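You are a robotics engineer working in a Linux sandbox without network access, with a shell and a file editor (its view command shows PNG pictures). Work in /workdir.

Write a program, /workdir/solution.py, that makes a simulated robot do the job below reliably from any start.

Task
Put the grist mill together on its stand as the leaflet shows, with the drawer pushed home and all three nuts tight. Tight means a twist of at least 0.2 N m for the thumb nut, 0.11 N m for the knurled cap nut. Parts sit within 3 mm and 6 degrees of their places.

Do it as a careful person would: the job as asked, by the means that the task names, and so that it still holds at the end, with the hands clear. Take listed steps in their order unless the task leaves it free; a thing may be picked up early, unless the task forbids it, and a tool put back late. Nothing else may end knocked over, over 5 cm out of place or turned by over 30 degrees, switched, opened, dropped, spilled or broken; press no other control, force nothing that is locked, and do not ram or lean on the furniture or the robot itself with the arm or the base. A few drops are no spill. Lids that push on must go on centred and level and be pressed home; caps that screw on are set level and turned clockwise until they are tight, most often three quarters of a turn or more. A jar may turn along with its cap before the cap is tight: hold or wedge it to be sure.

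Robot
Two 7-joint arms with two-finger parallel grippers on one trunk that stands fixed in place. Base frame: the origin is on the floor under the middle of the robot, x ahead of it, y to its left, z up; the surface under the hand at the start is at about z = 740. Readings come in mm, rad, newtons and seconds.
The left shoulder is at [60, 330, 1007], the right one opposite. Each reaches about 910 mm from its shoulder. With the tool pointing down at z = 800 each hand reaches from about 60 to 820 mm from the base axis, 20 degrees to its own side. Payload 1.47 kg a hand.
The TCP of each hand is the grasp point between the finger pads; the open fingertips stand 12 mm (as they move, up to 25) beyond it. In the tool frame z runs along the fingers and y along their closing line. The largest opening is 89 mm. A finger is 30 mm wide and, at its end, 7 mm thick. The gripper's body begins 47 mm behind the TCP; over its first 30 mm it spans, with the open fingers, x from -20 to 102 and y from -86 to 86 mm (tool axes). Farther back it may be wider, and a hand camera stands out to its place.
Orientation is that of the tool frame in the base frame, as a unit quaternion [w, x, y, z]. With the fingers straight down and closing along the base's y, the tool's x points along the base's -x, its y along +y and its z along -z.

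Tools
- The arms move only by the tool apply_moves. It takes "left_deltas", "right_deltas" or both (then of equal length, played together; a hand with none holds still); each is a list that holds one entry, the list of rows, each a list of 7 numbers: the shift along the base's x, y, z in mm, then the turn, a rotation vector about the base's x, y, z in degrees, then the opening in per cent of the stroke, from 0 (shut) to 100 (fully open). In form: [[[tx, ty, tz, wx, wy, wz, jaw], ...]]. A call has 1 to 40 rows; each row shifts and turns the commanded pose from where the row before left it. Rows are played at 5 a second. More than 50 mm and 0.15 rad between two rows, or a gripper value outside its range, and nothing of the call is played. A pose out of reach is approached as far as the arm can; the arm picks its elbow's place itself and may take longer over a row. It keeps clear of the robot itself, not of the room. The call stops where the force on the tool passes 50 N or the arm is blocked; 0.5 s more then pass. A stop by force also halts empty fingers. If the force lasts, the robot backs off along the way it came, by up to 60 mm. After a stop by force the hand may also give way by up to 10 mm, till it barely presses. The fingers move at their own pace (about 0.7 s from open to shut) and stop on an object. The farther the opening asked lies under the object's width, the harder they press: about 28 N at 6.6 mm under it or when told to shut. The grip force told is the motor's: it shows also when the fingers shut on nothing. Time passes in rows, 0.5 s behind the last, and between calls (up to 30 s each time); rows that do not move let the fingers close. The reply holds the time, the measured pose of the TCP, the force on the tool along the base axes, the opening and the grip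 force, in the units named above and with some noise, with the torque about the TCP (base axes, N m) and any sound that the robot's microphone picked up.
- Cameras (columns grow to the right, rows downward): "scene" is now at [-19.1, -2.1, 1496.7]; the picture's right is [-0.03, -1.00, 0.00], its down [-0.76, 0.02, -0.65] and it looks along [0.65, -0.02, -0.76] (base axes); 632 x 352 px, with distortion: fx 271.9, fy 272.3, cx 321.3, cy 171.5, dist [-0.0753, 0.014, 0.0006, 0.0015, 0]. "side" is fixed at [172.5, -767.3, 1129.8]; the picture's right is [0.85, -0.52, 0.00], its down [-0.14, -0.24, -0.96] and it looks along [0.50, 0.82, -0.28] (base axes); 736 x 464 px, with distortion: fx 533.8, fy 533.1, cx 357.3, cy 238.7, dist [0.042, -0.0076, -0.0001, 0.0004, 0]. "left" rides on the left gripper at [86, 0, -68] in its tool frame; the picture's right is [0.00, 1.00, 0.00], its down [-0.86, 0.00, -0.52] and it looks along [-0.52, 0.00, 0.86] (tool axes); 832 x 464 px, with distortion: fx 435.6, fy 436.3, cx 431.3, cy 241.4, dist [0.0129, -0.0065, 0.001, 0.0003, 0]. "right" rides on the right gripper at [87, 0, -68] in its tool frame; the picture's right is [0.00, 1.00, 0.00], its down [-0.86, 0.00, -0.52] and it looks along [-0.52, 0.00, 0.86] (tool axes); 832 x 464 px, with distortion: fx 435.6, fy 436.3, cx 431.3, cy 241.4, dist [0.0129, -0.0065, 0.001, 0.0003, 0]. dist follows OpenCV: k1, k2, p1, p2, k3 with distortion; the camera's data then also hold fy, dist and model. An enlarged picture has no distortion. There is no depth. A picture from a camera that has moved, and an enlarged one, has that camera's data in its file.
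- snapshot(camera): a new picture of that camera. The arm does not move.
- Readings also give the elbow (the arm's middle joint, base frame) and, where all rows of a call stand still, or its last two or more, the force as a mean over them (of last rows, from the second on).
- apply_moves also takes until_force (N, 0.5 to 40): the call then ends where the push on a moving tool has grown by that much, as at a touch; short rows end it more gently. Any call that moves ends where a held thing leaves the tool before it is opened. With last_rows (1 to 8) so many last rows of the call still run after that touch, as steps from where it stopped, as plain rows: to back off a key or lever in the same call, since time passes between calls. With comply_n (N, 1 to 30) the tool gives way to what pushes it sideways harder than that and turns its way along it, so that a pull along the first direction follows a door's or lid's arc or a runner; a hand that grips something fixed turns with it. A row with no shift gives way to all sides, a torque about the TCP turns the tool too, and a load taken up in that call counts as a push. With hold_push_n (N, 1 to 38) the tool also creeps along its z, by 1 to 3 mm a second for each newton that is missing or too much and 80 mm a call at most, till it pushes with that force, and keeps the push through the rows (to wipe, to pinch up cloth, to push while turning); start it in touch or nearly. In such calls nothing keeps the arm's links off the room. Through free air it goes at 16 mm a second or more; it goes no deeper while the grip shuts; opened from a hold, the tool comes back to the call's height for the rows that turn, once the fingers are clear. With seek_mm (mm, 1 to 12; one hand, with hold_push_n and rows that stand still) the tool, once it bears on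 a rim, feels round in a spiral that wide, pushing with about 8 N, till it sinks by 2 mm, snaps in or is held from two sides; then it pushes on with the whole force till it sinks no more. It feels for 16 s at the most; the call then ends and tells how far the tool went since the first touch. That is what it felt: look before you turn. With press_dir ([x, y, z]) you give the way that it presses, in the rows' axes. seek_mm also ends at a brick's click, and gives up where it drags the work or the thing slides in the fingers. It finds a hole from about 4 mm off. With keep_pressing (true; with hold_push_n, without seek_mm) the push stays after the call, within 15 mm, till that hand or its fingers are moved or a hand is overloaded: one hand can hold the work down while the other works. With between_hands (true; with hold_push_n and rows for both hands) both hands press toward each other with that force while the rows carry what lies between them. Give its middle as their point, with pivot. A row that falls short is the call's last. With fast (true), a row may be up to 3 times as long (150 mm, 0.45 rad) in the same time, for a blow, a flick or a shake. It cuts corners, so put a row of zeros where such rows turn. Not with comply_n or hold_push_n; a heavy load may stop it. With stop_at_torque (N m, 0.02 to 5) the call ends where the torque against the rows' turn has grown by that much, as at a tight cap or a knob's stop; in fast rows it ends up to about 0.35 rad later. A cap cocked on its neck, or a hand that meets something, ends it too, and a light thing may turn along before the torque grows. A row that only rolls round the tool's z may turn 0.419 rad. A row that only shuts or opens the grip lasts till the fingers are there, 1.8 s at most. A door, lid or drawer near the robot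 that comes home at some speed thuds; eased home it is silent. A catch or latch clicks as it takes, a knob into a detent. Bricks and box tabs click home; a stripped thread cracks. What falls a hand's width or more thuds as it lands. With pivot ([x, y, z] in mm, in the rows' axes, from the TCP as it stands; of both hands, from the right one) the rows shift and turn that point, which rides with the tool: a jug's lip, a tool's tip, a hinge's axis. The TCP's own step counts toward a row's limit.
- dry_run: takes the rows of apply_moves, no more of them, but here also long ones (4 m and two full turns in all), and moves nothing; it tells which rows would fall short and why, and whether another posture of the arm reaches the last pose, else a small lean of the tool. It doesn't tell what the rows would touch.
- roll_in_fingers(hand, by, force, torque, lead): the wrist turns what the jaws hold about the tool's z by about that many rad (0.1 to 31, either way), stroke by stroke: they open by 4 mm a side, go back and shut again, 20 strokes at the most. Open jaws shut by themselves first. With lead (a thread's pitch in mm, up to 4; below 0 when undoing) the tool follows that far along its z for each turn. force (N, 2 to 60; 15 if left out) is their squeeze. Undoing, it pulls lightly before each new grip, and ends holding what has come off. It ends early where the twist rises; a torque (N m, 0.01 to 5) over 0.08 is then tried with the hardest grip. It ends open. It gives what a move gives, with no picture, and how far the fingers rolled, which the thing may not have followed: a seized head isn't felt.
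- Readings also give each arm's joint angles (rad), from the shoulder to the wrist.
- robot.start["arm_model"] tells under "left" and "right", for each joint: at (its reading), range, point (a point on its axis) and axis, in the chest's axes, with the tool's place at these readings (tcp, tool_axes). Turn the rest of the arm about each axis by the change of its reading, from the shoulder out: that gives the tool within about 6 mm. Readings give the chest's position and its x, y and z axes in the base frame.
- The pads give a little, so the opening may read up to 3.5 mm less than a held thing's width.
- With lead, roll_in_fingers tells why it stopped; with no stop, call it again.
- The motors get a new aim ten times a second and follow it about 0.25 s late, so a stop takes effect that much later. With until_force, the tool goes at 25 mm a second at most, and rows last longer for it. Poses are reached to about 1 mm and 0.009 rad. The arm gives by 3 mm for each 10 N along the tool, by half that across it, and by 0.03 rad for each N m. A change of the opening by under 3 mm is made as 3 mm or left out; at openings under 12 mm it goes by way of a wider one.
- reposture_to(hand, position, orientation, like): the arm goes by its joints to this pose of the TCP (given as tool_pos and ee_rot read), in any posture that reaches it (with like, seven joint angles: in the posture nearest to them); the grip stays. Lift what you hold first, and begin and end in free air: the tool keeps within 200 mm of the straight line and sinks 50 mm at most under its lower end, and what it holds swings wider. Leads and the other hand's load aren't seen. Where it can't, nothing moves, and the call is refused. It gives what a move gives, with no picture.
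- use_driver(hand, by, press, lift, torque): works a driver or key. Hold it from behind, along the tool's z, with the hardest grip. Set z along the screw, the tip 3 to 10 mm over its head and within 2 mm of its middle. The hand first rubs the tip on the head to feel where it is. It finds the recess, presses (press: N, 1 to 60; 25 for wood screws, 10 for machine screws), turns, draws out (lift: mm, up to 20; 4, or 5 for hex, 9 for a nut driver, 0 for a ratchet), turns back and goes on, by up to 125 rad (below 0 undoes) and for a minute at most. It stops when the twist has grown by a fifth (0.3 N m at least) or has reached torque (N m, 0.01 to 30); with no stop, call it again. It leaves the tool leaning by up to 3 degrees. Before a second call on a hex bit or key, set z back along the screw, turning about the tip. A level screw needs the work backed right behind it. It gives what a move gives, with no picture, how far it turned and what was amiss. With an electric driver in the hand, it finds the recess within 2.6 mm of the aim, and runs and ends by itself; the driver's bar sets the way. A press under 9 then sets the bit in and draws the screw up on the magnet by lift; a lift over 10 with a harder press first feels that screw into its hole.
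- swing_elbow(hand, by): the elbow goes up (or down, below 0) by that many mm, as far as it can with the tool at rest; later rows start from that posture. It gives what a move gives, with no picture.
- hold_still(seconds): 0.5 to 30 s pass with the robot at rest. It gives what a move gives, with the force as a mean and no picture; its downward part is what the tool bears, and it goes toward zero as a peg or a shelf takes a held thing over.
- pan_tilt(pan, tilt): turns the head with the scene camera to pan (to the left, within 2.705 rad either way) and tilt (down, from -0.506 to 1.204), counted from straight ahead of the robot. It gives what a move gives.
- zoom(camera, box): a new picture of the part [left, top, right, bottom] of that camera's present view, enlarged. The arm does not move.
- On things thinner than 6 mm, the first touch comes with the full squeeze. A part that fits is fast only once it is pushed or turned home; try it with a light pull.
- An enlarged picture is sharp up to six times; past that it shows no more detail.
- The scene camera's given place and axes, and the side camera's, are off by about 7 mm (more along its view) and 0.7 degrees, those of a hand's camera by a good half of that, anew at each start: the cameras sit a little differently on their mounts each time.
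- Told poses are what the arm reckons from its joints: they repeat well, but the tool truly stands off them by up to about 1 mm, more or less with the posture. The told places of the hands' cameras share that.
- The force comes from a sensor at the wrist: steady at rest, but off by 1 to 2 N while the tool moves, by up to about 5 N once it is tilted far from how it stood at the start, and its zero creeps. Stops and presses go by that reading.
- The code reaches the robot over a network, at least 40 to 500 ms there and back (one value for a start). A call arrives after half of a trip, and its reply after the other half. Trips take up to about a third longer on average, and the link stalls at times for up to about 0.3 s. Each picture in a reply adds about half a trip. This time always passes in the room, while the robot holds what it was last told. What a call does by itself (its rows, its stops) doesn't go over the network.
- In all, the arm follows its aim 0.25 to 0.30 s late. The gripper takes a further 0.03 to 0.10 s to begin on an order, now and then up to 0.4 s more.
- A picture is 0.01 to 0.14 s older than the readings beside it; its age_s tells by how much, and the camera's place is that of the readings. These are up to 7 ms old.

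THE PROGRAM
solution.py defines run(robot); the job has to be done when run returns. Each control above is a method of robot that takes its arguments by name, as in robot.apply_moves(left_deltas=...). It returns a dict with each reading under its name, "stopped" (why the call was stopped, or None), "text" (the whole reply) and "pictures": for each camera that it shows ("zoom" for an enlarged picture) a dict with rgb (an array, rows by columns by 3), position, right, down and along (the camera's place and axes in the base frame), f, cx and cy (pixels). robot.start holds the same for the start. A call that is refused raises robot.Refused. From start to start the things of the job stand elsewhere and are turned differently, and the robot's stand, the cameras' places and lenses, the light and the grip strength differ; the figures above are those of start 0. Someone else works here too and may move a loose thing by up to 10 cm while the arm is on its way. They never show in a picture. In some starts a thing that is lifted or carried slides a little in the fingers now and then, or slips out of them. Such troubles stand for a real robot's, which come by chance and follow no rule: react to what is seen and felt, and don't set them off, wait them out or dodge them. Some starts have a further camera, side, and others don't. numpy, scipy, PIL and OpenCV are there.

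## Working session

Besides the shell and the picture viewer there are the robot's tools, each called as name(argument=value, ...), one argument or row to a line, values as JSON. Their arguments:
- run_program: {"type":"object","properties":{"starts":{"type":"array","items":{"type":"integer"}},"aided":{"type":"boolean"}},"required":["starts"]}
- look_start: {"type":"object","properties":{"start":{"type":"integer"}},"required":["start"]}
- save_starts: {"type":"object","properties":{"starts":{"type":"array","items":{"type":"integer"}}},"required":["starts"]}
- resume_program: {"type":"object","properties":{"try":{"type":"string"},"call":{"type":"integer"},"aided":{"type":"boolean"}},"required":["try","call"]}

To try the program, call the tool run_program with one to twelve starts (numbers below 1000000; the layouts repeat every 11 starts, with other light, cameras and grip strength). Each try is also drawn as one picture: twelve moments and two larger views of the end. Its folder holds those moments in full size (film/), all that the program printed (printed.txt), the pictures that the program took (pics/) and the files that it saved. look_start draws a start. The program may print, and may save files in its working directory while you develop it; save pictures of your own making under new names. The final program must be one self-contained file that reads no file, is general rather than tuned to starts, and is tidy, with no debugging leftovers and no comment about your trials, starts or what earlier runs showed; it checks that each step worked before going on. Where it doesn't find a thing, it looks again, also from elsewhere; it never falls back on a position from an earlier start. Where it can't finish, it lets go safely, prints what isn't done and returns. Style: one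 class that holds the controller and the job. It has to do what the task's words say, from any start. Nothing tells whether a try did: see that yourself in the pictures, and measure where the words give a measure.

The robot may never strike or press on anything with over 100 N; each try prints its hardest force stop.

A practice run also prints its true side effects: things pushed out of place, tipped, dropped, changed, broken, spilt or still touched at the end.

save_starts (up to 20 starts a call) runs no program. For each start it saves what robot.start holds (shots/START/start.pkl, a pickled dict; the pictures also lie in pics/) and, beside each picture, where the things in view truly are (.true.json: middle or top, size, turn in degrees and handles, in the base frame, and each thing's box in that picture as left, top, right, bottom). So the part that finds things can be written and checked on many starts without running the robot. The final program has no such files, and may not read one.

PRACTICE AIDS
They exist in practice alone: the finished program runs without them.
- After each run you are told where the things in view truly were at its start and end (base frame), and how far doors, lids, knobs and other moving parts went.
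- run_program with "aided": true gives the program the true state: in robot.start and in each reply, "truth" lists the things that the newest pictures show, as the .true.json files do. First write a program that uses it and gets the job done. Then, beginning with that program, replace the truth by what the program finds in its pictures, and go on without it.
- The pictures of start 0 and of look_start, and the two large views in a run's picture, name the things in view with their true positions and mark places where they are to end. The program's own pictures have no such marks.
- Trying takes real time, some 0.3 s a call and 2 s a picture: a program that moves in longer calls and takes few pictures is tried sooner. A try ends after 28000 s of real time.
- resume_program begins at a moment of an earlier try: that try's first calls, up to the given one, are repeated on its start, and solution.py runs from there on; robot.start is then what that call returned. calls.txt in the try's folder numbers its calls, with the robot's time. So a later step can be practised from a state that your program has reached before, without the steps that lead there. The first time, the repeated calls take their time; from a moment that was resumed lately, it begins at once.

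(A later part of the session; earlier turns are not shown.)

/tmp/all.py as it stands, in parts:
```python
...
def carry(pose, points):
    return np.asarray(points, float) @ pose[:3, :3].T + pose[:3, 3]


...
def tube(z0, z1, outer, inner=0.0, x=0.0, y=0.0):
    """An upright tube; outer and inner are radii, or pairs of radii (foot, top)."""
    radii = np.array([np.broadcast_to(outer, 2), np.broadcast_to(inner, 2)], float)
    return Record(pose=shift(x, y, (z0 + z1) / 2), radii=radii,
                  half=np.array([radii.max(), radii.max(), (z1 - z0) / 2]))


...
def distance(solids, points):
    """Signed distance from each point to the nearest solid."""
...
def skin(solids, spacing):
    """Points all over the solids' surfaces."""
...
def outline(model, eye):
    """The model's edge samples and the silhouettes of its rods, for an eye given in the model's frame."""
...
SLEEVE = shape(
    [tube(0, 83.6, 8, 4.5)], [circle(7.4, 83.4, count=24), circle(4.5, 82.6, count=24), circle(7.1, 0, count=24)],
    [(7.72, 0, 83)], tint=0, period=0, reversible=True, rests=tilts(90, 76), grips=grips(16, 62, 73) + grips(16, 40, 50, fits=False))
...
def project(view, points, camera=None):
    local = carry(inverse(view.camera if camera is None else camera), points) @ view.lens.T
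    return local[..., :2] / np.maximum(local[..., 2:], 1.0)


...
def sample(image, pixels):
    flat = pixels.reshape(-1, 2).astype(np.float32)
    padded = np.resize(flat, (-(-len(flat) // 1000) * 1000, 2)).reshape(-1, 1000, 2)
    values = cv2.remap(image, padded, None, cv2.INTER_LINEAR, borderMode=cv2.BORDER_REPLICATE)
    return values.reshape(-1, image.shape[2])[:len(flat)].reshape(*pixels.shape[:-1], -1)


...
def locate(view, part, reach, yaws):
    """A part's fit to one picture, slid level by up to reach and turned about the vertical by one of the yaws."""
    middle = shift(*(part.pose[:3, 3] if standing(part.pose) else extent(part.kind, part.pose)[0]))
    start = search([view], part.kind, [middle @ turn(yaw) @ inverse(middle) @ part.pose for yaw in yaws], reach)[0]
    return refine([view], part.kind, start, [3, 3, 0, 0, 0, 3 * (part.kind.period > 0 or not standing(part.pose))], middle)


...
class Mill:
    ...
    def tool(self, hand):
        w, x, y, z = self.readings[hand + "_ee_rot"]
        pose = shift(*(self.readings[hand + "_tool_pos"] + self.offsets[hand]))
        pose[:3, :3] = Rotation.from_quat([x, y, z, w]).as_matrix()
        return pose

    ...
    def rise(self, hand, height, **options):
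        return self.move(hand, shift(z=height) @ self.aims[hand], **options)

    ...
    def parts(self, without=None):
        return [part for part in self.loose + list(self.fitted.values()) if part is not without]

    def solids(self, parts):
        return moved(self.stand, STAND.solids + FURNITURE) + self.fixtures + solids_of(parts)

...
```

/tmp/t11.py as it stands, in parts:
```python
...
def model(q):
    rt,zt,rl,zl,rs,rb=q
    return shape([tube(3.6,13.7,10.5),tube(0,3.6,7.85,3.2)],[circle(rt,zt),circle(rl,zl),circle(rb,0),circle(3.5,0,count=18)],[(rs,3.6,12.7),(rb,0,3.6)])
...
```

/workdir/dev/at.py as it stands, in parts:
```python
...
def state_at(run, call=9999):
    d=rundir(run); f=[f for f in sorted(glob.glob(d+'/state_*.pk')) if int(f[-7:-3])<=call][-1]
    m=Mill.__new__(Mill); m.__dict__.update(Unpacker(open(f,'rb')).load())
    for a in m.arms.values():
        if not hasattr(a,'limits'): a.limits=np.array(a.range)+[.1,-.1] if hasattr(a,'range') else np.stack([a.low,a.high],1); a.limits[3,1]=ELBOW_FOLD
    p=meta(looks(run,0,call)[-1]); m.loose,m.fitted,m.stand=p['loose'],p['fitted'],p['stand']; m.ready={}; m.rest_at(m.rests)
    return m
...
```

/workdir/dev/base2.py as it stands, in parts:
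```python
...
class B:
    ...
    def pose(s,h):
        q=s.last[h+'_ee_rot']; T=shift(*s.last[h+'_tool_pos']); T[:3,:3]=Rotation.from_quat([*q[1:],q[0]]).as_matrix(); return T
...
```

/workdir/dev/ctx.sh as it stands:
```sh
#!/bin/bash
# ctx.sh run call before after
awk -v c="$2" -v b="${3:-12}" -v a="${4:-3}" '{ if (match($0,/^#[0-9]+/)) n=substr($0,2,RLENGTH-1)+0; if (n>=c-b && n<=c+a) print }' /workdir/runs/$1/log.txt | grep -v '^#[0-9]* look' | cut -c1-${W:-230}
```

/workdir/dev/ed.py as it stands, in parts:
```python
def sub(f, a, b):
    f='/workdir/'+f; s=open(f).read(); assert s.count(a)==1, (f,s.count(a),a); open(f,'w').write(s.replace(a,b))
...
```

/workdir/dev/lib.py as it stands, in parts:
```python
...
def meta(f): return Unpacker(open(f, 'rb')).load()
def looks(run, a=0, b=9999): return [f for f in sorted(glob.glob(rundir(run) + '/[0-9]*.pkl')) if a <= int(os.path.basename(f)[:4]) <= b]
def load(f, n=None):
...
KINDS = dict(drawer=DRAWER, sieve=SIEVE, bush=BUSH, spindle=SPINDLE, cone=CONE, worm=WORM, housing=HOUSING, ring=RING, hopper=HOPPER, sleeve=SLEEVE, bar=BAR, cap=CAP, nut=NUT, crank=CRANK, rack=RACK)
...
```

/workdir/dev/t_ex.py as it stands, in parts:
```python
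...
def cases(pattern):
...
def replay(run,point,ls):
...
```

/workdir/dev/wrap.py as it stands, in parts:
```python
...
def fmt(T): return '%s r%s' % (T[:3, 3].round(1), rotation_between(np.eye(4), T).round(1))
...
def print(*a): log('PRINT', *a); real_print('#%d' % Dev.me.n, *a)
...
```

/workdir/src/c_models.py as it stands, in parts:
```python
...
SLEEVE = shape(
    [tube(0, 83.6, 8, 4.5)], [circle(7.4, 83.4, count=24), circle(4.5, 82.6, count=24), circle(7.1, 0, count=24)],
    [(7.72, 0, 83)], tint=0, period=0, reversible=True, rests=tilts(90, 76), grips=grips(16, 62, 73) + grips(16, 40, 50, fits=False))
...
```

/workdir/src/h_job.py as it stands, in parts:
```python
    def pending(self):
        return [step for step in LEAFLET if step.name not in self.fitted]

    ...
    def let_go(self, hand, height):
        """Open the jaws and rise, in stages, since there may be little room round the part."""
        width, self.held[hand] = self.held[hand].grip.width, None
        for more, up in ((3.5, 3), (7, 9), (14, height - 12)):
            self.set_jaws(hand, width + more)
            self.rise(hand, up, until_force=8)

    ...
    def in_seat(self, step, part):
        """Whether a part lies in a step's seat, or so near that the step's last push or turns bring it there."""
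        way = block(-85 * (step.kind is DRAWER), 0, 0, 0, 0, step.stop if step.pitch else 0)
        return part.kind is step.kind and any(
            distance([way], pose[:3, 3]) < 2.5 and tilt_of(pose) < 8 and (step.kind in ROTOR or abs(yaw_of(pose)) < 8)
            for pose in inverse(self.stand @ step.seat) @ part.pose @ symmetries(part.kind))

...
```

View /workdir/v/a.png

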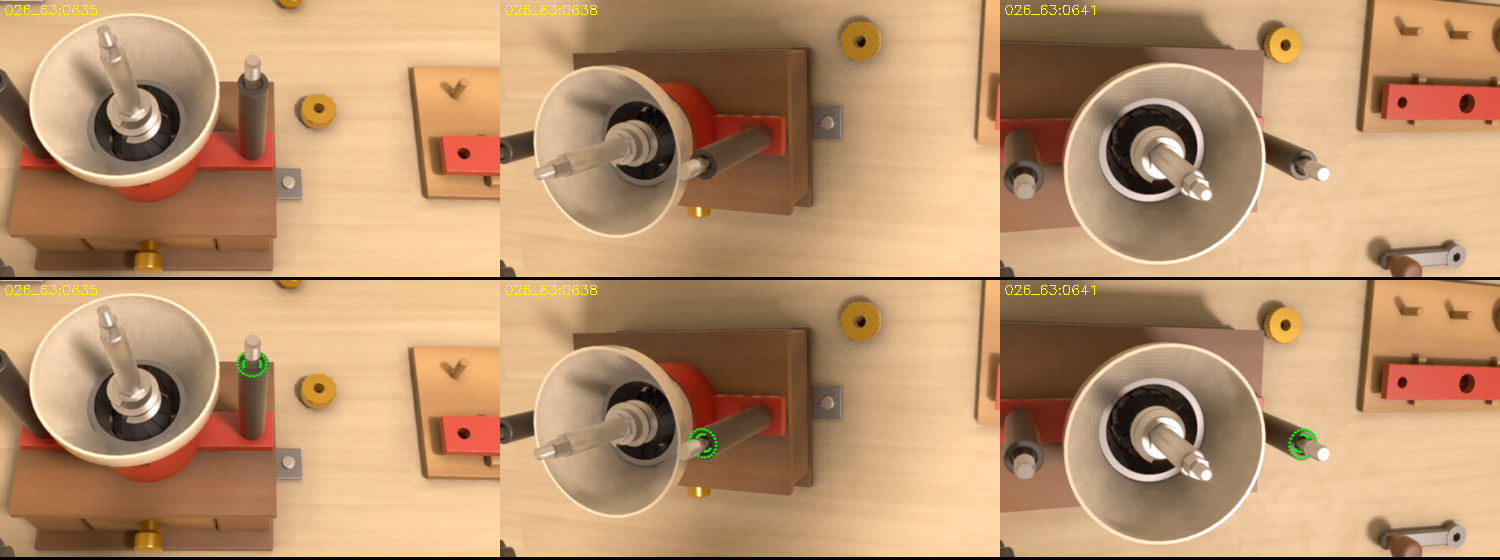

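```bash
cd /workdir && for r in 52 51 54 56 58 60; do echo "--- $r"; awk '/==== fit the lower bush/,/==== fit the spindle/' runs/026_start$r/log.txt | awk '/== fetched bush/{f=1} f' | grep -v "look\|    fit st" | tail -14 | cut -c1-170 | head -$([ $r = 52 ] && echo 40 || echo 11); done; sed -n 1,110p src/e_plan.py
```

```text
--- 52
    TRUTH held brass bush [ 0.55 -0.02 -0.  ] yaw -74.0 tilt 0
    fit bush 0.81 d [0.1 0.  0. ] r[ 0.1 -0.1 -0. ]
    fit bush 0.82 d [0.1 0.1 0. ] r[ 0.5 -0.4 -0. ]
    fit bush 0.83 d [ 0.3  0.3 -0.2] r[ 0.7 -0.5 -0. ]
#264 t396 apply l[ 0.   0.1 -6.8 -0.1  0.1  0.1]  -> [627.3 -30.1 852.1] w21.2 F[-0.6, 0.1, 0.3] j7 -1.53 
#265 t398 apply l[  0.    0.  -21.7   0.    0.    0. ] until_f=7 -> [627.5 -30.3 833. ] w21.2 F[-1.8, 0.4, 4.0] j7 -1.53 
#266 t399 apply l[0. 0. 0. 0. 0. 0.]  -> [627.2 -29.7 830.5] w24.8 F[-0.4, 0.0, 1.4] j7 -1.53 
#267 t400 apply l[0. 0. 3. 0. 0. 0.] until_f=8 -> [627.5 -29.7 833.4] w24.8 F[-0.6, 0.0, 0.1] j7 -1.53 
#268 t401 apply l[0. 0. 0. 0. 0. 0.]  -> [627.5 -29.7 833.1] w28.4 F[-0.7, 0.0, 0.1] j7 -1.53 
#269 t402 apply l[0. 0. 9. 0. 0. 0.] until_f=8 -> [627.4 -29.8 842.3] w28.4 F[-0.7, 0.1, 0.0] j7 -1.53 
#270 t403 apply l[0. 0. 0. 0. 0. 0.]  -> [627.5 -29.8 842.1] w36.4 F[-0.6, 0.0, 0.1] j7 -1.53 
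#271 t404 apply l[ 0.  0. 18.  0.  0.  0.] until_f=8 -> [627.1 -29.5 861.3] w36.4 F[-0.5, 0.0, 0.0] j7 -1.52 
    fit bush 0.40 d [-0.1  0.  -0. ] r[-0.  0.  0.]
==== fit the spindle (call 273)
--- 51
    TRUTH held brass bush [0.43 0.16 0.3 ] yaw -115.0 tilt 0
    fit bush 0.80 d [0. 0. 0.] r[ 0.2 -0.1  0. ]
    fit bush 0.82 d [0.1 0.2 0.1] r[ 1.1 -0.6 -0. ]
    fit bush 0.82 d [ 0.3  0.6 -0.2] r[ 1.3 -0.7 -0. ]
#270 t425 apply l[ 0.1  0.  -6.5 -0.2  0.2 -0.3]  -> [628.3 -30.  852.9] w22.1 F[0.1, -0.2, 0.4] j7 -1.52 
#271 t427 apply l[  0.    0.  -22.2   0.    0.    0. ] until_f=7 -> [628.8 -29.9 833. ] w22.1 F[-1.0, 0.8, 3.4] j7 -1.52 
#272 t428 apply l[0. 0. 0. 0. 0. 0.]  -> [629.2 -30.2 832.7] w24.8 F[-0.1, 0.5, 4.3] j7 -1.52 
#273 t428 apply l[0. 0. 3. 0. 0. 0.] until_f=8 -> [628.8 -30.1 833.7] w24.8 F[0.5, 0.5, 1.9] j7 -1.52 
#274 t430 apply l[0. 0. 0. 0. 0. 0.]  -> [628.8 -30.  834.3] w28.7 F[0.4, -0.1, 1.8] j7 -1.52 
#275 t430 apply l[0. 0. 9. 0. 0. 0.] until_f=8 -> [628.1 -29.6 841.9] w28.7 F[0.7, 0.0, 0.0] j7 -1.52 
#276 t432 apply l[0. 0. 0. 0. 0. 0.]  -> [628.1 -29.7 842.1] w35.6 F[0.4, 0.1, 0.1] j7 -1.52 
--- 54
    TRUTH held brass bush [-0.36  0.08 -0.01] yaw -161.0 tilt 0
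    fit bush 0.76 d [-0.   0.1  0. ] r[ 0.1 -0.   0. ]
    fit bush 0.77 d [0.1 0.3 0.1] r[ 1.  -0.5  0. ]
    fit bush 0.77 d [ 0.4  0.8 -0.5] r[ 1.2 -0.7  0. ]
#202 t331 apply r[-0.1 -0.3 -7.4 -0.1  0.3 -0.1]  -> [627.3 -80.9 851.3] w21.6 F[0.0, -0.1, 0.1] j7 2.51 
#203 t333 apply r[  0.    0.  -21.5   0.    0.    0. ] until_f=7 -> [627.9 -80.7 832.2] w21.6 F[-0.4, -0.5, 4.0] j7 2.50 
#204 t334 apply r[0. 0. 0. 0. 0. 0.]  -> [627.8 -80.7 832.4] w25.2 F[0.3, -0.1, 0.8] j7 2.50 
#205 t335 apply r[0. 0. 3. 0. 0. 0.] until_f=8 -> [627.9 -80.7 832.4] w25.2 F[0.3, 0.0, 0.8] j7 2.50 
#206 t336 apply r[0. 0. 0. 0. 0. 0.]  -> [628.6 -80.4 834.4] w29.2 F[0.2, -0.4, 3.5] j7 2.50 
#207 t338 apply r[0. 0. 9. 0. 0. 0.] until_f=8 -> [628.  -81.5 841.3] w29.2 F[0.1, -0.2, 0.2] j7 2.50 
#208 t339 apply r[0. 0. 0. 0. 0. 0.]  -> [628.  -81.3 841.4] w36.0 F[0.1, -0.1, 0.1] j7 2.50 
--- 56
    TRUTH held brass bush [-0.44  0.47 -0.3 ] yaw -99.0 tilt 0
    fit bush 0.82 d [0.  0.1 0. ] r[ 0.1 -0.  -0. ]
    fit bush 0.82 d [0.  0.1 0.1] r[ 0.5 -0.1 -0. ]
    fit bush 0.83 d [ 0.1  0.3 -0.1] r[ 0.6 -0.2 -0. ]
#258 t455 apply r[ 0.3 -0.  -7.3 -0.2  0.1  0.2]  -> [629.1 -28.  853.9] w22.0 F[-0.5, 0.8, 0.2] j7 2.19 
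#259 t457 apply r[  0.    0.  -21.8   0.    0.    0. ] until_f=7 -> [629.  -28.3 834.9] w21.6 F[-2.9, -0.4, 5.8] j7 2.19 
#260 t459 apply r[0. 0. 0. 0. 0. 0.]  -> [628.9 -28.4 834.8] w25.6 F[-0.9, 0.7, 0.5] j7 2.19 
#261 t460 apply r[0. 0. 3. 0. 0. 0.] until_f=8 -> [628.9 -28.3 834.9] w25.6 F[-0.8, 0.6, 0.6] j7 2.19 
#262 t461 apply r[0. 0. 0. 0. 0. 0.]  -> [628.9 -28.3 834.9] w28.8 F[-0.9, 0.6, 0.5] j7 2.19 
#263 t462 apply r[0. 0. 9. 0. 0. 0.] until_f=8 -> [628.7 -28.3 843. ] w28.8 F[-0.7, 0.5, 0.7] j7 2.19 
#264 t463 apply r[0. 0. 0. 0. 0. 0.]  -> [628.7 -28.2 843. ] w35.6 F[-0.7, 0.5, 0.5] j7 2.19 
--- 58
    TRUTH held brass bush [ 0.33 -0.33  0.3 ] yaw -145.0 tilt 1
    fit bush 0.81 d [-0.   0.1  0. ] r[ 0.2 -0.1  0. ]
    fit bush 0.82 d [0.1 0.2 0.1] r[ 0.9 -0.5  0. ]
    fit bush 0.81 d [-0.1 -0.   0.4] r[ 0.8 -0.4  0. ]
#403 t721 apply l[ 0.  -0.2 -6.9 -0.1  0.2  0.1]  -> [677.9  19.9 851.6] w22.1 F[-0.1, -0.4, -0.5] j7 -1.62 
#404 t723 apply l[  0.    0.  -21.3   0.    0.    0. ] until_f=7 -> [677.8  20.  832.6] w22.1 F[-0.4, 0.2, 2.5] j7 -1.63 
#405 t724 apply l[0. 0. 0. 0. 0. 0.]  -> [678.2  19.6 832.9] w24.8 F[-0.6, 0.0, 3.8] j7 -1.63 
#406 t725 apply l[0. 0. 3. 0. 0. 0.] until_f=8 -> [678.   19.8 833.7] w24.8 F[0.1, -1.4, 2.0] j7 -1.63 
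#407 t726 apply l[0. 0. 0. 0. 0. 0.]  -> [678.2  20.2 834.1] w28.8 F[-0.5, -0.3, 3.1] j7 -1.63 
#408 t727 apply l[0. 0. 9. 0. 0. 0.] until_f=8 -> [678.   20.1 842.2] w28.8 F[0.2, -0.4, -0.4] j7 -1.63 
#409 t728 apply l[0. 0. 0. 0. 0. 0.]  -> [677.9  20.  842.2] w36.0 F[0.3, -0.3, -0.4] j7 -1.63 
--- 60
    TRUTH held brass bush [0.49 0.44 0.69] yaw 119.0 tilt 1
    fit bush 0.82 d [0. 0. 0.] r[ 0.1 -0.1  0. ]
    fit bush 0.83 d [0.1 0.1 0.2] r[ 0.8 -0.5  0. ]
    fit bush 0.84 d [-0.1 -0.2  0.5] r[ 0.6 -0.4  0. ]
#196 t301 apply l[ 0.2  0.5 -7.   0.1 -0.1  0.1]  -> [677.8  20.1 852. ] w22.0 F[0.2, -0.6, -0.3] j7 -1.62 
#197 t303 apply l[  0.    0.  -21.9   0.    0.    0. ] until_f=7 -> [677.9  20.  832.4] w22.0 F[-0.5, -0.7, 3.0] j7 -1.62 
#198 t304 apply l[0. 0. 0. 0. 0. 0.]  -> [678.4  19.7 831.9] w24.8 F[-0.3, -0.5, 3.4] j7 -1.62 
#199 t305 apply l[0. 0. 3. 0. 0. 0.] until_f=8 -> [677.7  20.5 833.4] w25.2 F[0.1, -0.6, 1.0] j7 -1.62 
#200 t305 apply l[0. 0. 0. 0. 0. 0.]  -> [677.7  20.5 833.6] w29.2 F[0.4, -0.7, 0.7] j7 -1.62 
#201 t306 apply l[0. 0. 9. 0. 0. 0.] until_f=8 -> [677.6  20.5 841.8] w29.2 F[0.4, -0.5, -0.1] j7 -1.62 
#202 t307 apply l[0. 0. 0. 0. 0. 0.]  -> [677.5  20.5 841.6] w36.0 F[0.4, -0.7, -0.1] j7 -1.62 


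# ---------------------------------------------------------------- the hand's shape and the room it needs

FULL_OPENING = 89.0
CAMERA_IN_TOOL = shift(86.5, 0, -67.5) @ spin([0, -31.15, 0]) @ turn(90)
MARGINS = (0, 2, 4, 7, 11, 16, 24)
MAP_CORNER, MAP_SIZE = np.array([100, -950]), (1100, 1750)
LINK_RADIUS = 55
LOW = 60
HOVER = 60.0
TRUNK = [block(-100, 10, -45, 45, 0, 1600)] + [tube(0, 1080, 65, 0, 60, s * 330) for s in BOTH]
HAND_CENTRES = np.array([(0, 0, -150), (80, 0, -85), (0, 0, -20)])


def fingertip(width):
    """How far the fingertips stand beyond the TCP."""
    return math.sqrt(55 ** 2 - (width / 2 - 8.5) ** 2) - 29.6


def fingers(width, tip):
    half = width / 2
    return [block(-15, 15, s * half, s * (half + thick), tip - back, tip - front)
            for s in BOTH for thick, front, back in ((7, 0, 10), (13, 10, 40))]


def hand_body(width):
    tip, half = fingertip(width), width / 2
    links = [block(-across, across, s * inner, s * outer, tip - back, tip - front) for s in BOTH
             for across, inner, outer, front, back in ((15, half + 4, half + 24, 37, 72), (8, half + 20, half + 40, 48, 85),
                                                       (8, 45, half + 50, 58, 105))]
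    return links + [block(-23, 30, -52, 52, -80, -47), block(-37, 37, -52, 52, -150, -80), tube(-260, -150, 42),
                    block(-56, -32, -17, 17, -120, -83), block(82, 112, -14, 14, -98, -66),
                    block(36, 62, -7, 7, -128, -102), block(62, 90, -7, 7, -112, -86)]


@functools.lru_cache(maxsize=None)
def hand_points(width, shut_to):
    """Points on the hand; the fourth column is 0 for those that may come close to what lies under them."""
    return np.vstack([np.insert(skin(fingers(width, fingertip(shut_to)), 6), 3, 0, 1),
                      np.insert(skin(hand_body(width), 11), 3, 1, 1)])


def opening_for(width):
    return min(FULL_OPENING, round(width + 14))


def grip_pose(grip, lean, share=0.5):
    """The tool in the part's frame, with the grip's point at some share of the pads' lowest stretch."""
    sin, cos = math.sin(math.radians(abs(lean))), math.cos(math.radians(lean))
    across = share * min(30, grip.depth / max(sin, 1e-9))
    on_pad = shift(math.copysign(1, lean) * (15 - across), 0, fingertip(grip.width) - (grip.depth - across * sin) / cos)
    return grip.frame @ hand_down(0, lean) @ inverse(on_pad)


def grips_offered(part, skews=(0,)):
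    """The grips on a part. If it lies, those with about a level closing line, tipped to face upward and turned by the skews."""
    if standing(part.pose):
        return part.kind.grips
    floor, offered = max(TABLE, carry(part.pose, part.kind.hull)[:, 2].min()), {}
    frames = [(grip, part.pose @ one @ grip.frame) for grip in part.kind.grips for one in symmetries(part.kind)]
    frames.sort(key=lambda pair: abs(pair[1][2, 1]))
    for (grip, frame), skew in itertools.product(frames, skews):
        slope, tipped = abs(frame[2, 1]), pitch_of(frame)
        key, local, width = (grip, skew, round(tipped / 30) % 12), grip.frame @ spin([0, tipped, 0]) @ turn(skew), grip.width
        if key in offered or slope > abs(frames[0][1][2, 1]) + 0.3:
            continue
        if skew:
            along, across, _ = np.abs(carry(inverse(local), part.kind.hull)).T
            width = 4 * math.ceil(across[along < 22].max() / 2)
        depth = frame[2, 3] - floor - 1.2 - slope * (width / 2 + 14) - max(0, fingertip(grip.width) - fingertip(min(width, FULL_OPENING)))
        if depth > 1.5 and width < FULL_OPENING - 4:
            offered[key] = Record(width=width, frame=local, depth=min(8, depth), fits=grip.fits and not skew, flat=grip.flat and not skew)
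    return list(offered.values())


def can_pinch(kind, grip, hold, entry):
    """Whether the open hand gets to a hold from so far back along its fingers, and shuts there, without meeting the part."""
    wide, shut = (hand_points(width, grip.width)[:, :3] for width in (opening_for(grip.width), grip.width + 2))
    return distance(kind.solids, carry(hold, np.vstack([wide, wide - [0, 0, entry], shut]))).min() > 0.3


def clamped(in_hand, grip):
    """A held part's pose in the tool; flat faces lie midway between the jaws and parallel to them."""
    if not grip.flat:
        return in_hand
    frame = in_hand @ grip.frame
    (x, y, z), normal = frame[:3, 3], frame[:3, 1] * np.sign(frame[1, 1])
    return shift(x, 0, z) @ spin_onto(normal, [0, 1, 0]) @ shift(-x, -y, -z) @ in_hand


def placings(kind, hold, points, spots):
    """Poses in which a part in some hold can be let go at the spots, as nearly upright as the table lets the hand, with costs."""
    middle, releases = shift(*extent(kind, np.eye(4))[0] * [1, 1, 0]), []
    level = turn(math.degrees(math.atan2(hold[1, 1], hold[0, 1])))[:3, 0]
    bases = [np.eye(4)] + [spin_onto(hold[:3, 1], level)] * int(abs(hold[2, 1]) > 0.15)
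    for base, tip in itertools.product(bases, {s * tip for tip in (0, 20, 35, 50, 65, 80, 90, 120, 150, 180) for s in BOTH}):
        pose = lying(kind, middle @ spin(tip * level) @ base @ inverse(middle), 0)
        drop = max(0, 0.4 - (carry(pose @ hold, points[:, :3])[:, 2] - 4 * points[:, 3]).min())
        if drop < 8:
            releases.append((tilt_of(pose) / 2 + drop + 1 + (pose @ hold)[2, 2], shift(z=drop) @ pose))
    releases.sort(key=lambda release: release[0])
    turns = [one for one in symmetries(kind) if one[2, 2] > 0][::2 if kind.period == 0 else 1]
    return [(cost + spot.cost, spot.pose @ one @ pose) for cost, pose in releases[:3] for spot in spots for one in turns]


def viewpoint(point, yaw, lean, reach):
    """The tool pose from which its camera looks at a point from that far away."""
    pose = hand_down(yaw, lean)
    return shift(*(point - carry(pose @ CAMERA_IN_TOOL, [0, 0, reach]))) @ pose
```

```bash
cd /workdir && export OMP_NUM_THREADS=1 OPENBLAS_NUM_THREADS=1; cat dev/t_ex.py; cat > /tmp/t21.py <<'E'
import sys; sys.path.insert(0,'/workdir/dev')
from at import *
def stats(view,model,pose):
    under, table = sample(view.image, project(view, carry(pose, skin(model.solids, 4)))), view.image[::8, ::8]
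    return np.median(under[:, 0] - under[:, 2]) - np.median(table[..., 0] - table[..., 2]), np.median(under.mean(1))-np.median(table.mean(2))
for d in sorted(glob.glob('/workdir/runs/02[2-6]_*')):
    out=[]
    for f in looks(os.path.basename(d)):
        p=meta(f)
        if p['f']>500 or p['tag']!='find the parts': continue
        later=[g for g in looks(os.path.basename(d),p['n']) if meta(g)['tag']!='find the parts'][:1]
        if not later: continue
        S=[q for q in meta(later[0])['loose'] if q.kind is SLEEVE]
        try: v=load(f)
        except Exception: continue
        for q in S:
            px=project(v,q.pose[:3,3])
            if 60<px[0]<770 and 60<px[1]<330: out.append(stats(v,SLEEVE,q.pose))
    if out: print(os.path.basename(d), np.round(out,2).T.tolist())
E
python3 /tmp/t21.py 2>&1 | cut -c1-200
```

```text
"""Replay logged examine() calls."""
import sys; sys.path.insert(0,'/workdir/dev')
from at import *
def cases(pattern):
    out=[]
    for d in sorted(glob.glob('/workdir/runs/'+pattern)):
        ls=[]
        for l in open(d+'/log.txt'):
            k=re.match(r'#(\d+) look',l)
            if k: ls.append(int(k[1]))
            elif l.startswith('== examine'):
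                p=np.array(eval(re.search(r'array\((\[.*?\])\)',l)[1])); out.append((d.split('/')[-1],p,ls[-3:])); ls=[]
            elif l.startswith(('==','PRINT')): ls=[]
    return out
def replay(run,point,ls):
    m=state_at(run,ls[-1]); vs=[load(run,n) for n in ls]; vs=[v for v in vs if v.lens[0,0]>500]
    m.look_round=lambda *a: vs; n=len(m.loose); miss=[name_of(k) for k in m.missing()]; t=time.time()
    truth={t['name']:t for v in vs for t in v.pic['truth']}
    known=[extent(p.kind,p.pose)[0] for p in m.parts()]
    near=[t for t in truth.values() if any(k in t['name'] for k in miss) and np.linalg.norm((t['centre']-point)[:2])<70 and min(np.linalg.norm(k-t['centre']) for k in known)>9]
    m.examine(point); res=[]
    for p in m.loose[n:]:
        c=carry(p.pose,extent(p.kind,np.eye(4))[0]); tt=min((t for t in truth.values() if name_of(p.kind) in t['name']),key=lambda t:np.linalg.norm(c-t['centre']),default=None)
        dt=abs(tilt_of(p.pose)-tt['tilt']) if tt else 0
        if tt and p.kind.reversible: dt=min(dt,abs(180-tilt_of(p.pose)-tt['tilt']))
        res.append('%s%s d%s tilt %.0f/%s'%('' if tt and np.linalg.norm(c-tt['centre'])<4.5 and dt<6 else 'BAD ',name_of(p.kind),tt and (c-tt['centre']).round(1),tilt_of(p.pose),tt and tt['tilt']))
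    print(run,ls[-1],point.round(0),miss[:3],'near',[(t['name'],(t['centre']-point).round(0)[:2].tolist()) for t in near],'->',res or ('MISSED' if near else '-'),'%.0fs'%(time.time()-t),flush=True)
    return m,vs,n
if __name__=='__main__':
    C=cases(sys.argv[1]); part=int(sys.argv[2])
    for i in [int(a) for a in sys.argv[3:]] or range(part,len(C),2):
        print(i,end=' '); replay(*C[i])
022_start45 [[0.12999999523162842, 0.18000000715255737, 0.07999999821186066, 0.05999999865889549, 0.07999999821186066, 0.07999999821186066], [-0.7200000286102295, -0.7699999809265137, -0.5400000214576
023_start46 [[0.05999999865889549, 0.10000000149011612, 0.11999999731779099, 0.10999999940395355, 0.10000000149011612, 0.11999999731779099], [-0.8799999952316284, -0.7699999809265137, -0.7900000214576
023_start47 [[-0.009999999776482582, 0.09000000357627869, 0.15000000596046448, 0.10000000149011612, 0.029999999329447746, 0.07999999821186066, 0.10000000149011612], [-0.8999999761581421, -0.7099999785
023_start48 [[0.05000000074505806, 0.09000000357627869, 0.14000000059604645, 0.17000000178813934, 0.10000000149011612, 0.10000000149011612], [-0.800000011920929, -0.8700000047683716, -0.72000002861022
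023_start49 [[0.12999999523162842, 0.03999999910593033, 0.09000000357627869, 0.11999999731779099], [-0.6100000143051147, -0.44999998807907104, -0.5799999833106995, -0.7200000286102295]]
023_start50 [[0.019999999552965164, 0.12999999523162842, 0.10000000149011612, 0.12999999523162842, 0.1599999964237213], [-0.8899999856948853, -0.7599999904632568, -0.5099999904632568, -0.5899999737739
023_start51 [[0.05000000074505806, 0.05999999865889549, 0.12999999523162842, 0.1899999976158142, 0.07999999821186066, 0.09000000357627869, 0.09000000357627869, 0.10999999940395355], [-0.86000001430511
023_start52 [[-0.029999999329447746, 0.10999999940395355, 0.1599999964237213, 0.10999999940395355, 0.07000000029802322, 0.07999999821186066, 0.10000000149011612], [-1.0, -0.6600000262260437, -0.709999
023_start53 [[0.03999999910593033, 0.10000000149011612, 0.09000000357627869, 0.10000000149011612, 0.12999999523162842], [-0.7900000214576721, -0.8299999833106995, -0.5799999833106995, -0.5299999713897
023_start54 [[0.029999999329447746, 0.10000000149011612, 0.1599999964237213, 0.05999999865889549, 0.07999999821186066, 0.07999999821186066, 0.09000000357627869], [-0.7900000214576721, -0.6700000166893
023_start55 [[0.019999999552965164, 0.07999999821186066, 0.14000000059604645, 0.11999999731779099, 0.07000000029802322, 0.10000000149011612, 0.10999999940395355], [-0.8799999952316284, -0.660000026226
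023_start56 [[0.10999999940395355, 0.1599999964237213, 0.09000000357627869, 0.07000000029802322, 0.07999999821186066, 0.07999999821186066], [-0.7099999785423279, -0.800000011920929, -0.529999971389770
023_start57 [[0.05999999865889549, 0.09000000357627869, 0.07000000029802322, 0.09000000357627869, 0.11999999731779099], [-0.8899999856948853, -0.800000011920929, -0.5299999713897705, -0.56999999284744
024_start50 [[0.029999999329447746, 0.11999999731779099, 0.10999999940395355, 0.14000000059604645, 0.15000000596046448], [-0.8999999761581421, -0.7900000214576721, -0.5099999904632568, -0.600000023841
024_start52 [[-0.029999999329447746, 0.12999999523162842, 0.1599999964237213, 0.10000000149011612, 0.07999999821186066, 0.07999999821186066, 0.09000000357627869], [-1.0, -0.6600000262260437, -0.699999
024_start53 [[0.03999999910593033, 0.10000000149011612, 0.07999999821186066, 0.10000000149011612, 0.10999999940395355, 0.11999999731779099], [-0.7799999713897705, -0.6899999976158142, -0.8399999737739
024_start54 [[0.029999999329447746, 0.09000000357627869, 0.1599999964237213, 0.05999999865889549, 0.07999999821186066, 0.07000000029802322, 0.07999999821186066], [-0.800000011920929, -0.67000001668930
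024_start56 [[0.11999999731779099, 0.17000000178813934, 0.07000000029802322, 0.07000000029802322, 0.07999999821186066, 0.07999999821186066], [-0.7099999785423279, -0.8199999928474426, -0.5199999809265
024_start57 [[0.03999999910593033, 0.10999999940395355, 0.10000000149011612, 0.05999999865889549, 0.09000000357627869, 0.12999999523162842], [-0.8799999952316284, -0.7799999713897705, -0.7799999713897
024_start58 [[0.009999999776482582, 0.05999999865889549, 0.11999999731779099, 0.09000000357627869, 0.03999999910593033, 0.09000000357627869, 0.10000000149011612], [-0.8100000023841858, -0.689999997615
024_start59 [[0.07000000029802322, 0.1599999964237213, 0.17000000178813934, 0.10000000149011612, 0.09000000357627869], [-0.8899999856948853, -0.6899999976158142, -0.6399999856948853, -0.76999998092651
024_start60 [[0.11999999731779099, 0.03999999910593033, 0.07000000029802322, 0.07000000029802322], [-0.6499999761581421, -0.4699999988079071, -0.6299999952316284, -0.7799999713897705]]
024_start61 [[0.009999999776482582, 0.10999999940395355, 0.10999999940395355, 0.12999999523162842, 0.1599999964237213], [-0.800000011920929, -0.800000011920929, -0.5600000023841858, -0.629999995231628
024_start62 [[0.05000000074505806, 0.03999999910593033, 0.10000000149011612, 0.17000000178813934, 0.05000000074505806, 0.10000000149011612, 0.05999999865889549, 0.10000000149011612], [-0.7599999904632
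026_start51 [[0.05999999865889549, 0.05999999865889549, 0.12999999523162842, 0.18000000715255737, 0.09000000357627869, 0.10999999940395355, 0.09000000357627869, 0.10999999940395355], [-0.7699999809265
026_start52 [[-0.029999999329447746, 0.10999999940395355, 0.15000000596046448, 0.10000000149011612, 0.07000000029802322, 0.07000000029802322, 0.09000000357627869], [-1.0, -0.6499999761581421, -0.70999
026_start54 [[0.019999999552965164, 0.09000000357627869, 0.15000000596046448, 0.07999999821186066, 0.07999999821186066, 0.07000000029802322, 0.07999999821186066], [-0.75, -0.6499999761581421, -0.67000
026_start56 [[0.11999999731779099, 0.18000000715255737, 0.09000000357627869, 0.07999999821186066, 0.07999999821186066, 0.07999999821186066], [-0.7099999785423279, -0.8100000023841858, -0.5199999809265
026_start58 [[-0.0, 0.05999999865889549, 0.11999999731779099, 0.10000000149011612, 0.03999999910593033, 0.09000000357627869, 0.09000000357627869], [-0.800000011920929, -0.699999988079071, -0.699999988
026_start60 [[0.11999999731779099, 0.05000000074505806, 0.05999999865889549, 0.07999999821186066], [-0.6499999761581421, -0.4699999988079071, -0.6299999952316284, -0.7699999809265137]]
026_start61 [[0.019999999552965164, 0.12999999523162842, 0.10000000149011612, 0.12999999523162842, 0.1599999964237213], [-0.8299999833106995, -0.7900000214576721, -0.5600000023841858, -0.6399999856948
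026_start63 [[-0.019999999552965164, 0.09000000357627869, 0.15000000596046448, 0.09000000357627869, 0.05999999865889549, 0.07000000029802322, 0.07999999821186066], [-1.0199999809265137, -0.69999998807
026_start64 [[0.07999999821186066, -0.07000000029802322, 0.09000000357627869, 0.14000000059604645, 0.14000000059604645, 0.12999999523162842, 0.15000000596046448], [-0.8600000143051147, -1.009999990463
026_start65 [[0.029999999329447746, -0.009999999776482582, 0.12999999523162842, 0.1899999976158142, 0.11999999731779099, 0.10999999940395355, 0.09000000357627869, 0.10000000149011612], [-0.82999998331
```

```bash
cd /workdir && export OMP_NUM_THREADS=1 OPENBLAS_NUM_THREADS=1; cat dev/ed.py | head -20; python3 - <<'E'
import sys; sys.path.insert(0,'dev')
from ed import *
sub('src/c_models.py','[tube(0, 83.6, 8, 4.5)]','[tube(0, 83.6, 7.85, 4.5)]')
sub('src/h_job.py','''        """Open the jaws and rise, in stages, since there may be little room round the part."""
        width, self.held[hand] = self.held[hand].grip.width, None
        for more, up in ((3.5, 3), (7, 9), (14, height - 12)):
''','''        """Stop pressing, then open the jaws and rise in stages, since there may be little room round the part."""
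        width, self.held[hand] = self.held[hand].grip.width, None
        self.rise(hand, max(0, (self.tool(hand) - self.aims[hand])[2, 3]))
        for more, up in ((3.5, 5), (7, 8), (14, height - 13)):
''')
E
python3 - <<'E'
import sys; sys.path.insert(0,'/workdir/dev')
from t_ex import *
C=cases('026_start63')
for i,c in enumerate(C):
    if abs(c[1][2]-806)<1 and c[2][-1]<900: 
        m,vs,n=replay(*c); print([ (m.in_seat(m.pending()[0],p), fmt(p.pose)) for p in m.loose[n:]])
E
```

```text
def sub(f, a, b):
    f='/workdir/'+f; s=open(f).read(); assert s.count(a)==1, (f,s.count(a),a); open(f,'w').write(s.replace(a,b))
def between(f, a, b, new):
    """replace from marker a up to (not including) marker b"""
    f='/workdir/'+f; s=open(f).read(); assert s.count(a)==1, (f,s.count(a),a); i=s.index(a); j=s.index(b,i+1) if b else len(s); open(f,'w').write(s[:i]+new+s[j:])
026_start63 641 [628. -96. 806.] ['sleeve'] near [('spacer sleeve', [0.0, -1.0])] -> ['sleeve d[-1.  -0.1 -0.2] tilt 0/0'] 21s
[(True, '[627.04 -97.08 806.  ] rot[-0.03  0.    5.28]')]
026_start63 754 [628. -96. 806.] ['sleeve'] near [('spacer sleeve', [0.0, -1.0])] -> ['sleeve d[-0.9 -0.3 -0.2] tilt 0/0'] 21s
[(True, '[627.15 -97.32 806.01] rot[-0.08  0.04  9.1 ]')]
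026_start63 863 [628. -96. 806.] ['sleeve'] near [('spacer sleeve', [0.0, -1.0])] -> ['sleeve d[-0.9 -0.  -0.2] tilt 0/0'] 21s
[(True, '[627.15 -97.12 806.02] rot[ -0.12   0.08 -15.82]')]
```

```bash
cd /workdir && export OMP_NUM_THREADS=1 OPENBLAS_NUM_THREADS=1; cat > /tmp/t22.py <<'E'
import sys; sys.path.insert(0,'/workdir/dev')
from at import *
for n,k in KINDS.items():
    S=outline(k,np.array([100,0,300.])); print(n, 'edge depth in own solid %.2f'%distance(k.solids,S[:,:3]).min(), 'n<-.25', (distance(k.solids,S[:,:3])<-.24).sum(), 'of', len(S))
for d in sorted(glob.glob('/workdir/runs/026_*')):
    run=os.path.basename(d); out=[]
    for f in looks(run,0,600):
        p=meta(f)
        F=[x for x in p['fits'] if x[0]=='sleeve']
        if not F or p['held'] or p['f']<500 or 'sleeve' not in p['tag'] or len(F)>1: continue
        v=load(f); m=state_at(run,p['n'])
        part=min([q for q in m.parts() if q.kind is SLEEVE],key=lambda q:np.linalg.norm((q.pose-F[0][1])[:3,3]))
        v.screens+=m.solids(m.parts(part))
        r=locate(v,part,7,(0,))
        out.append('%.2f>%.2f %.1f'%(F[0][2],r.score,np.linalg.norm((r.pose-F[0][1])[:3,3])))
    print(run,out)
E
python3 /tmp/t22.py 2>&1 | cut -c1-200; grep -c "REFUSED" runs/026*/log.txt | tr '\n' ' '; grep -h "PRINT" runs/026*/log.txt | sort | uniq -c
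```

```text
drawer edge depth in own solid -0.20 n<-.25 0 of 324
sieve edge depth in own solid 0.00 n<-.25 0 of 194
bush edge depth in own solid -0.00 n<-.25 0 of 240
spindle edge depth in own solid -0.30 n<-.25 18 of 326
cone edge depth in own solid 0.00 n<-.25 0 of 240
worm edge depth in own solid -0.40 n<-.25 2 of 246
housing edge depth in own solid 0.00 n<-.25 0 of 388
ring edge depth in own solid -0.00 n<-.25 0 of 234
hopper edge depth in own solid 0.00 n<-.25 0 of 232
sleeve edge depth in own solid -0.20 n<-.25 0 of 114
bar edge depth in own solid 0.00 n<-.25 0 of 184
cap edge depth in own solid -0.15 n<-.25 0 of 148
nut edge depth in own solid 0.00 n<-.25 0 of 178
crank edge depth in own solid -0.20 n<-.25 0 of 292
rack edge depth in own solid 0.00 n<-.25 0 of 520
026_start51 []
026_start52 []
026_start54 ['0.72>0.77 0.1', '0.59>0.67 1.1', '0.72>0.79 0.0', '0.59>0.55 0.5']
026_start56 ['0.84>0.78 0.0', '0.76>0.67 1.0', '0.86>0.85 0.0', '0.60>0.55 0.3']
026_start58 ['0.87>0.84 0.0']
026_start60 ['0.77>0.73 0.0', '0.68>0.63 1.0', '0.77>0.76 0.1', '0.66>0.68 0.8']
026_start61 ['0.77>0.75 0.0', '0.66>0.60 2.7', '0.78>0.77 0.0', '0.55>0.66 0.1']
026_start63 ['0.75>0.77 0.0', '0.69>0.66 0.8', '0.78>0.82 0.0', '0.91>0.91 0.0']
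026_start64 ['0.78>0.73 0.0', '0.68>0.66 0.3', '0.89>0.84 0.0', '0.61>0.75 0.1']
026_start65 ['0.77>0.77 0.1', '0.65>0.66 0.7', '0.78>0.76 0.0', '0.61>0.53 0.1']
runs/026_start51/log.txt:9 runs/026_start52/log.txt:0 runs/026_start54/log.txt:1 runs/026_start56/log.txt:3 runs/026_start58/log.txt:2 runs/026_start60/log.txt:2 runs/026_start61/log.txt:1 runs/026_start63/log.txt:1 runs/026_start64/log.txt:2 runs/026_start65/log.txt:1       1 PRINT Not done: fit the feed worm, fit the burr housing, fit the ring burr, fit the hopper, fit the left sleeve, fit the right sleeve, fit the bridge bar, fit the left thumb nut, fit the right thumb nut, fit the upper bush, fit the crank, fit the cap nut, turn the crank to its place.
      1 PRINT Not done: fit the right sleeve, fit the bridge bar, fit the left thumb nut, fit the right thumb nut, fit the upper bush, fit the crank, fit the cap nut, turn the crank to its place.
      8 PRINT The mill is put together.
      1 PRINT fit the burr housing: the arm can't go there (it found no way there; nothing moved)
      1 PRINT fit the burr housing: the part isn't where it was
      2 PRINT fit the drawer: the part isn't where it was
      1 PRINT fit the drawer: the part slipped out of the fingers
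      1 PRINT fit the feed worm: giving up
      2 PRINT fit the feed worm: the part isn't found
      4 PRINT fit the feed worm: the part isn't where it was
      2 PRINT fit the hopper: the part slipped out of the fingers
      1 PRINT fit the lower bush: the part slipped out of the fingers
      1 PRINT fit the right sleeve: giving up
      1 PRINT fit the right sleeve: the part isn't seen in its seat
      2 PRINT fit the right sleeve: the part isn't where it was
      1 PRINT fit the right sleeve: the part slipped out of the fingers
      2 PRINT fit the right sleeve: there is no way to carry the part
      1 PRINT fit the right thumb nut: the fingers have missed the part
      1 PRINT fit the sieve ring: the part slipped out of the fingers
      1 PRINT fit the upper bush: the fingers have missed the part
```

```bash
cd /workdir && W=190 dev/ctx.sh 026_start61 522 8 0; grep -A45 "fingers have missed" runs/026_start61/log.txt | grep "== " | cut -c1-150 | head -3;  W=190 dev/ctx.sh 026_start65 493 8 0; grep -h -B2 -A1 "REFUSED" runs/026*/log.txt | cut -c1-250 | head -40
```

```text
    fit nut 0.89 d [ 0.1 -0.1  0. ] r[ 0. -0. -0.]
==== fit the upper bush (call 515)
#516 t1258 apply r[0. 0. 0. 0. 0. 0.]  -> [629.2 -93.7 971.6] w36.0 F[0.3, -0.6, 0.2] j7 -0.06 
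#517 t1262 repos r  -> [ 515.3 -398.9  834.9] w36.0 F[0.6, -0.5, 0.1] j7 2.52 [-0.08  0.17 -0.07  2.25  0.02  0.72]
    fit bush 0.81 d [-0.1  0.   0. ] r[ 0. -0. -0.]
#520 t1266 apply r[ -0.1   0.  -10.    0.    0.   -0. ]  -> [ 515.  -399.1  825.1] w36.0 F[0.8, -0.7, -0.2] j7 2.52 
#521 t1268 apply r[  0.   0. -50.   0.   0.   0.] until_f=6 -> [ 515.1 -399.2  774.5] w36.0 F[0.5, -0.7, 0.0] j7 2.53 
#522 t1270 apply r[0. 0. 0. 0. 0. 0.]  -> [ 515.3 -399.2  774.8] w0.0 F[0.4, -0.5, 0.1] j7 2.53 
PRINT fit the upper bush: the fingers have missed the part
== examine (array([ 465.5, -464.5,  740. ]),) 12s cpu; stand [627.9 -30.4 798. ] r[-0.   0.  -0.1]; missing []; bush [ 462.9 -468.2  740. ] r[ 0.   0.
== survey (0,) 15s cpu; stand [627.9 -30.4 798. ] r[-0.   0.  -0.1]; missing []; crank [570.2  90.  740. ] r[  0.   -0.  114.2] 0.57, cap [ 390.4 -348
== fetched bush right lean 0 cost 0.4 width 21.9
    fit nut 0.85 d [ 0.2 -0.4 -0. ] r[0. 0. 0.]
==== fit the right thumb nut (call 486)
#487 t1079 apply r[0. 0. 0. 0. 0. 0.]  -> [628.1 -10.7 971.1] w41.1 F[0.1, -0.8, 0.0] j7 -0.85 
#488 t1082 repos r  -> [359.3 -60.7 827.8] w41.1 F[-0.6, -0.3, 0.1] j7 -2.56 [0.67 0.01 0.06 2.47 0.01 0.65]
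    fit nut 0.74 d [ 0.2 -0.  -0. ] r[0. 0. 0.]
#491 t1085 apply r[  0.2  -0.7 -10.   -0.    0.    0. ]  -> [360.2 -61.  818.6] w41.1 F[-0.5, -0.3, 0.3] j7 -2.56 
#492 t1088 apply r[  0.   0. -50.   0.   0.   0.] until_f=6 -> [360.3 -60.5 768.2] w41.1 F[-0.6, -0.3, 0.0] j7 -2.54 
#493 t1090 apply r[0. 0. 0. 0. 0. 0.]  -> [360.3 -60.5 768.2] w0.0 F[-0.8, 0.0, 0.0] j7 -2.54 
PRINT fit the right thumb nut: the fingers have missed the part
#404 t645 repos l  -> [ 223.3  210.1 1292.1] w88.8 F[0.6, -0.6, 0.0] j7 0.47 [ 0.47 -0.69  0.35  1.7  -0.33  2.04]
#405 t649 repos l  -> [ 188.5  386.6 1195.3] w88.8 F[0.8, 0.1, -0.2] j7 -1.51 [-2.06 -1.02  0.03  2.2   0.69  2.47]
REFUSED reposture_to it found no way there; nothing moved
#406 t650 repos l  -> [ 207.3  392.1 1124.4] w88.8 F[0.6, 0.3, 0.1] j7 -1.53 [-2.   -1.15  0.08  2.46  0.7   2.32]
REFUSED reposture_to it found no way there; nothing moved
#407 t651 repos l  -> [ 212.2  393.3 1085.5] w88.8 F[0.7, 0.6, -0.1] j7 -1.55 [-1.97 -1.22  0.11  2.6   0.71  2.25]
REFUSED reposture_to it found no way there; nothing moved
== examine (array([276.5, 278. , 740. ]),) 1s cpu; stand [628.1 -29.8 798. ] r[ 0.  -0.  -0.1]; missing ['housing']; crank [ 389.5 -179.   740. ] r[  0.    0.  147.2] 0.00
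--
== fetched housing right lean -55 cost 8.0 width 66.6
#470 t765 repos r  -> [247.2 183.5 872.5] w67.7 F[-0.6, 0.1, -3.8] j7 -2.32 [0.77 0.72 0.17 1.48 0.7  1.52]
REFUSED reposture_to it found no way there; nothing moved
#471 t768 repos r  -> [461.4  25.4 943.2] w67.7 F[-0.3, 0.1, -3.6] j7 -0.51 [ 0.83  0.23 -0.06  1.84 -0.15  1.07]
--
#498 t816 apply l[ 0.  0. 60.  0.  0.  0.] until_f=12 -> [506.6 179.2 838. ] w56.8 F[0.6, 0.3, -1.7] j7 -2.43 
== fetched ring left lean -48 cost 5.8 width 56.9
REFUSED reposture_to it found no way there; nothing moved
#499 t819 repos l  -> [495.5  85.5 901. ] w56.8 F[0.6, 0.1, -1.8] j7 -0.47 [0.36 0.01 0.1  2.34 0.46 0.51]
--
    fit hopper 0.68 d [-0.7 -0.8 -0.2] r[-4.5  0.4  2. ]
    fit hopper 0.88 d [ 0.3 -0.5 -1. ] r[-5.5  0.1 -0.5]
REFUSED reposture_to it found no way there; nothing moved
#638 t1066 repos l  -> [656.  281.  860.5] w4.0 F[0.3, -0.6, -0.8] j7 0.39 [ 0.29  0.8  -0.05  1.22 -0.44  1.46]
--
#660 t1099 apply l[ 0.  0. 60.  0.  0.  0.] until_f=12 -> [648.4 302.  867.4] w2.6 F[0.1, -0.5, -0.6] j7 2.13 
== fetched hopper left lean -37 cost 4.6 width 4.0
REFUSED reposture_to it found no way there; nothing moved
#661 t1102 repos l  -> [576.8 182.1 925.2] w2.6 F[0.5, -0.2, -0.9] j7 0.12 [0.27 0.44 0.   1.54 0.01 1.38]
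--
#760 t1259 apply r[ 0.  0. 60.  0.  0.  0.] until_f=12 -> [807.9 -69.4 832.8] w25.7 F[-0.6, 0.6, -0.3] j7 -1.02 
== fetched nut right lean -30 cost 2.6 width 26.6
REFUSED reposture_to it found no way there; nothing moved
#761 t1262 repos r  -> [722.   16.9 928.1] w25.7 F[-0.9, -0.1, -0.4] j7 0.20 [ 0.49  1.03  0.01  0.64 -0.05  1.28]
REFUSED reposture_to it found no way there; nothing moved
#762 t1263 repos r  -> [677.4  34.1 996.8] w25.7 F[-1.1, 0.3, 0.3] j7 0.79 [ 0.68  0.99 -0.16  0.53 -0.15  1.51]
--
#283 t448 apply l[ 0.  0. 60.  0.  0.  0.] until_f=12 -> [ 368.  -147.   830.1] w26.8 F[-0.1, -0.3, -0.3] j7 -2.20 
== fetched worm left lean -48 cost 4.4 width 27.8
REFUSED reposture_to it found no way there; nothing moved
#284 t451 repos l  -> [503.9 -91.6 895.3] w26.8 F[-0.4, -0.1, -0.2] j7 -0.53 [0.72 0.44 0.02 1.71 0.09 0.85]
```

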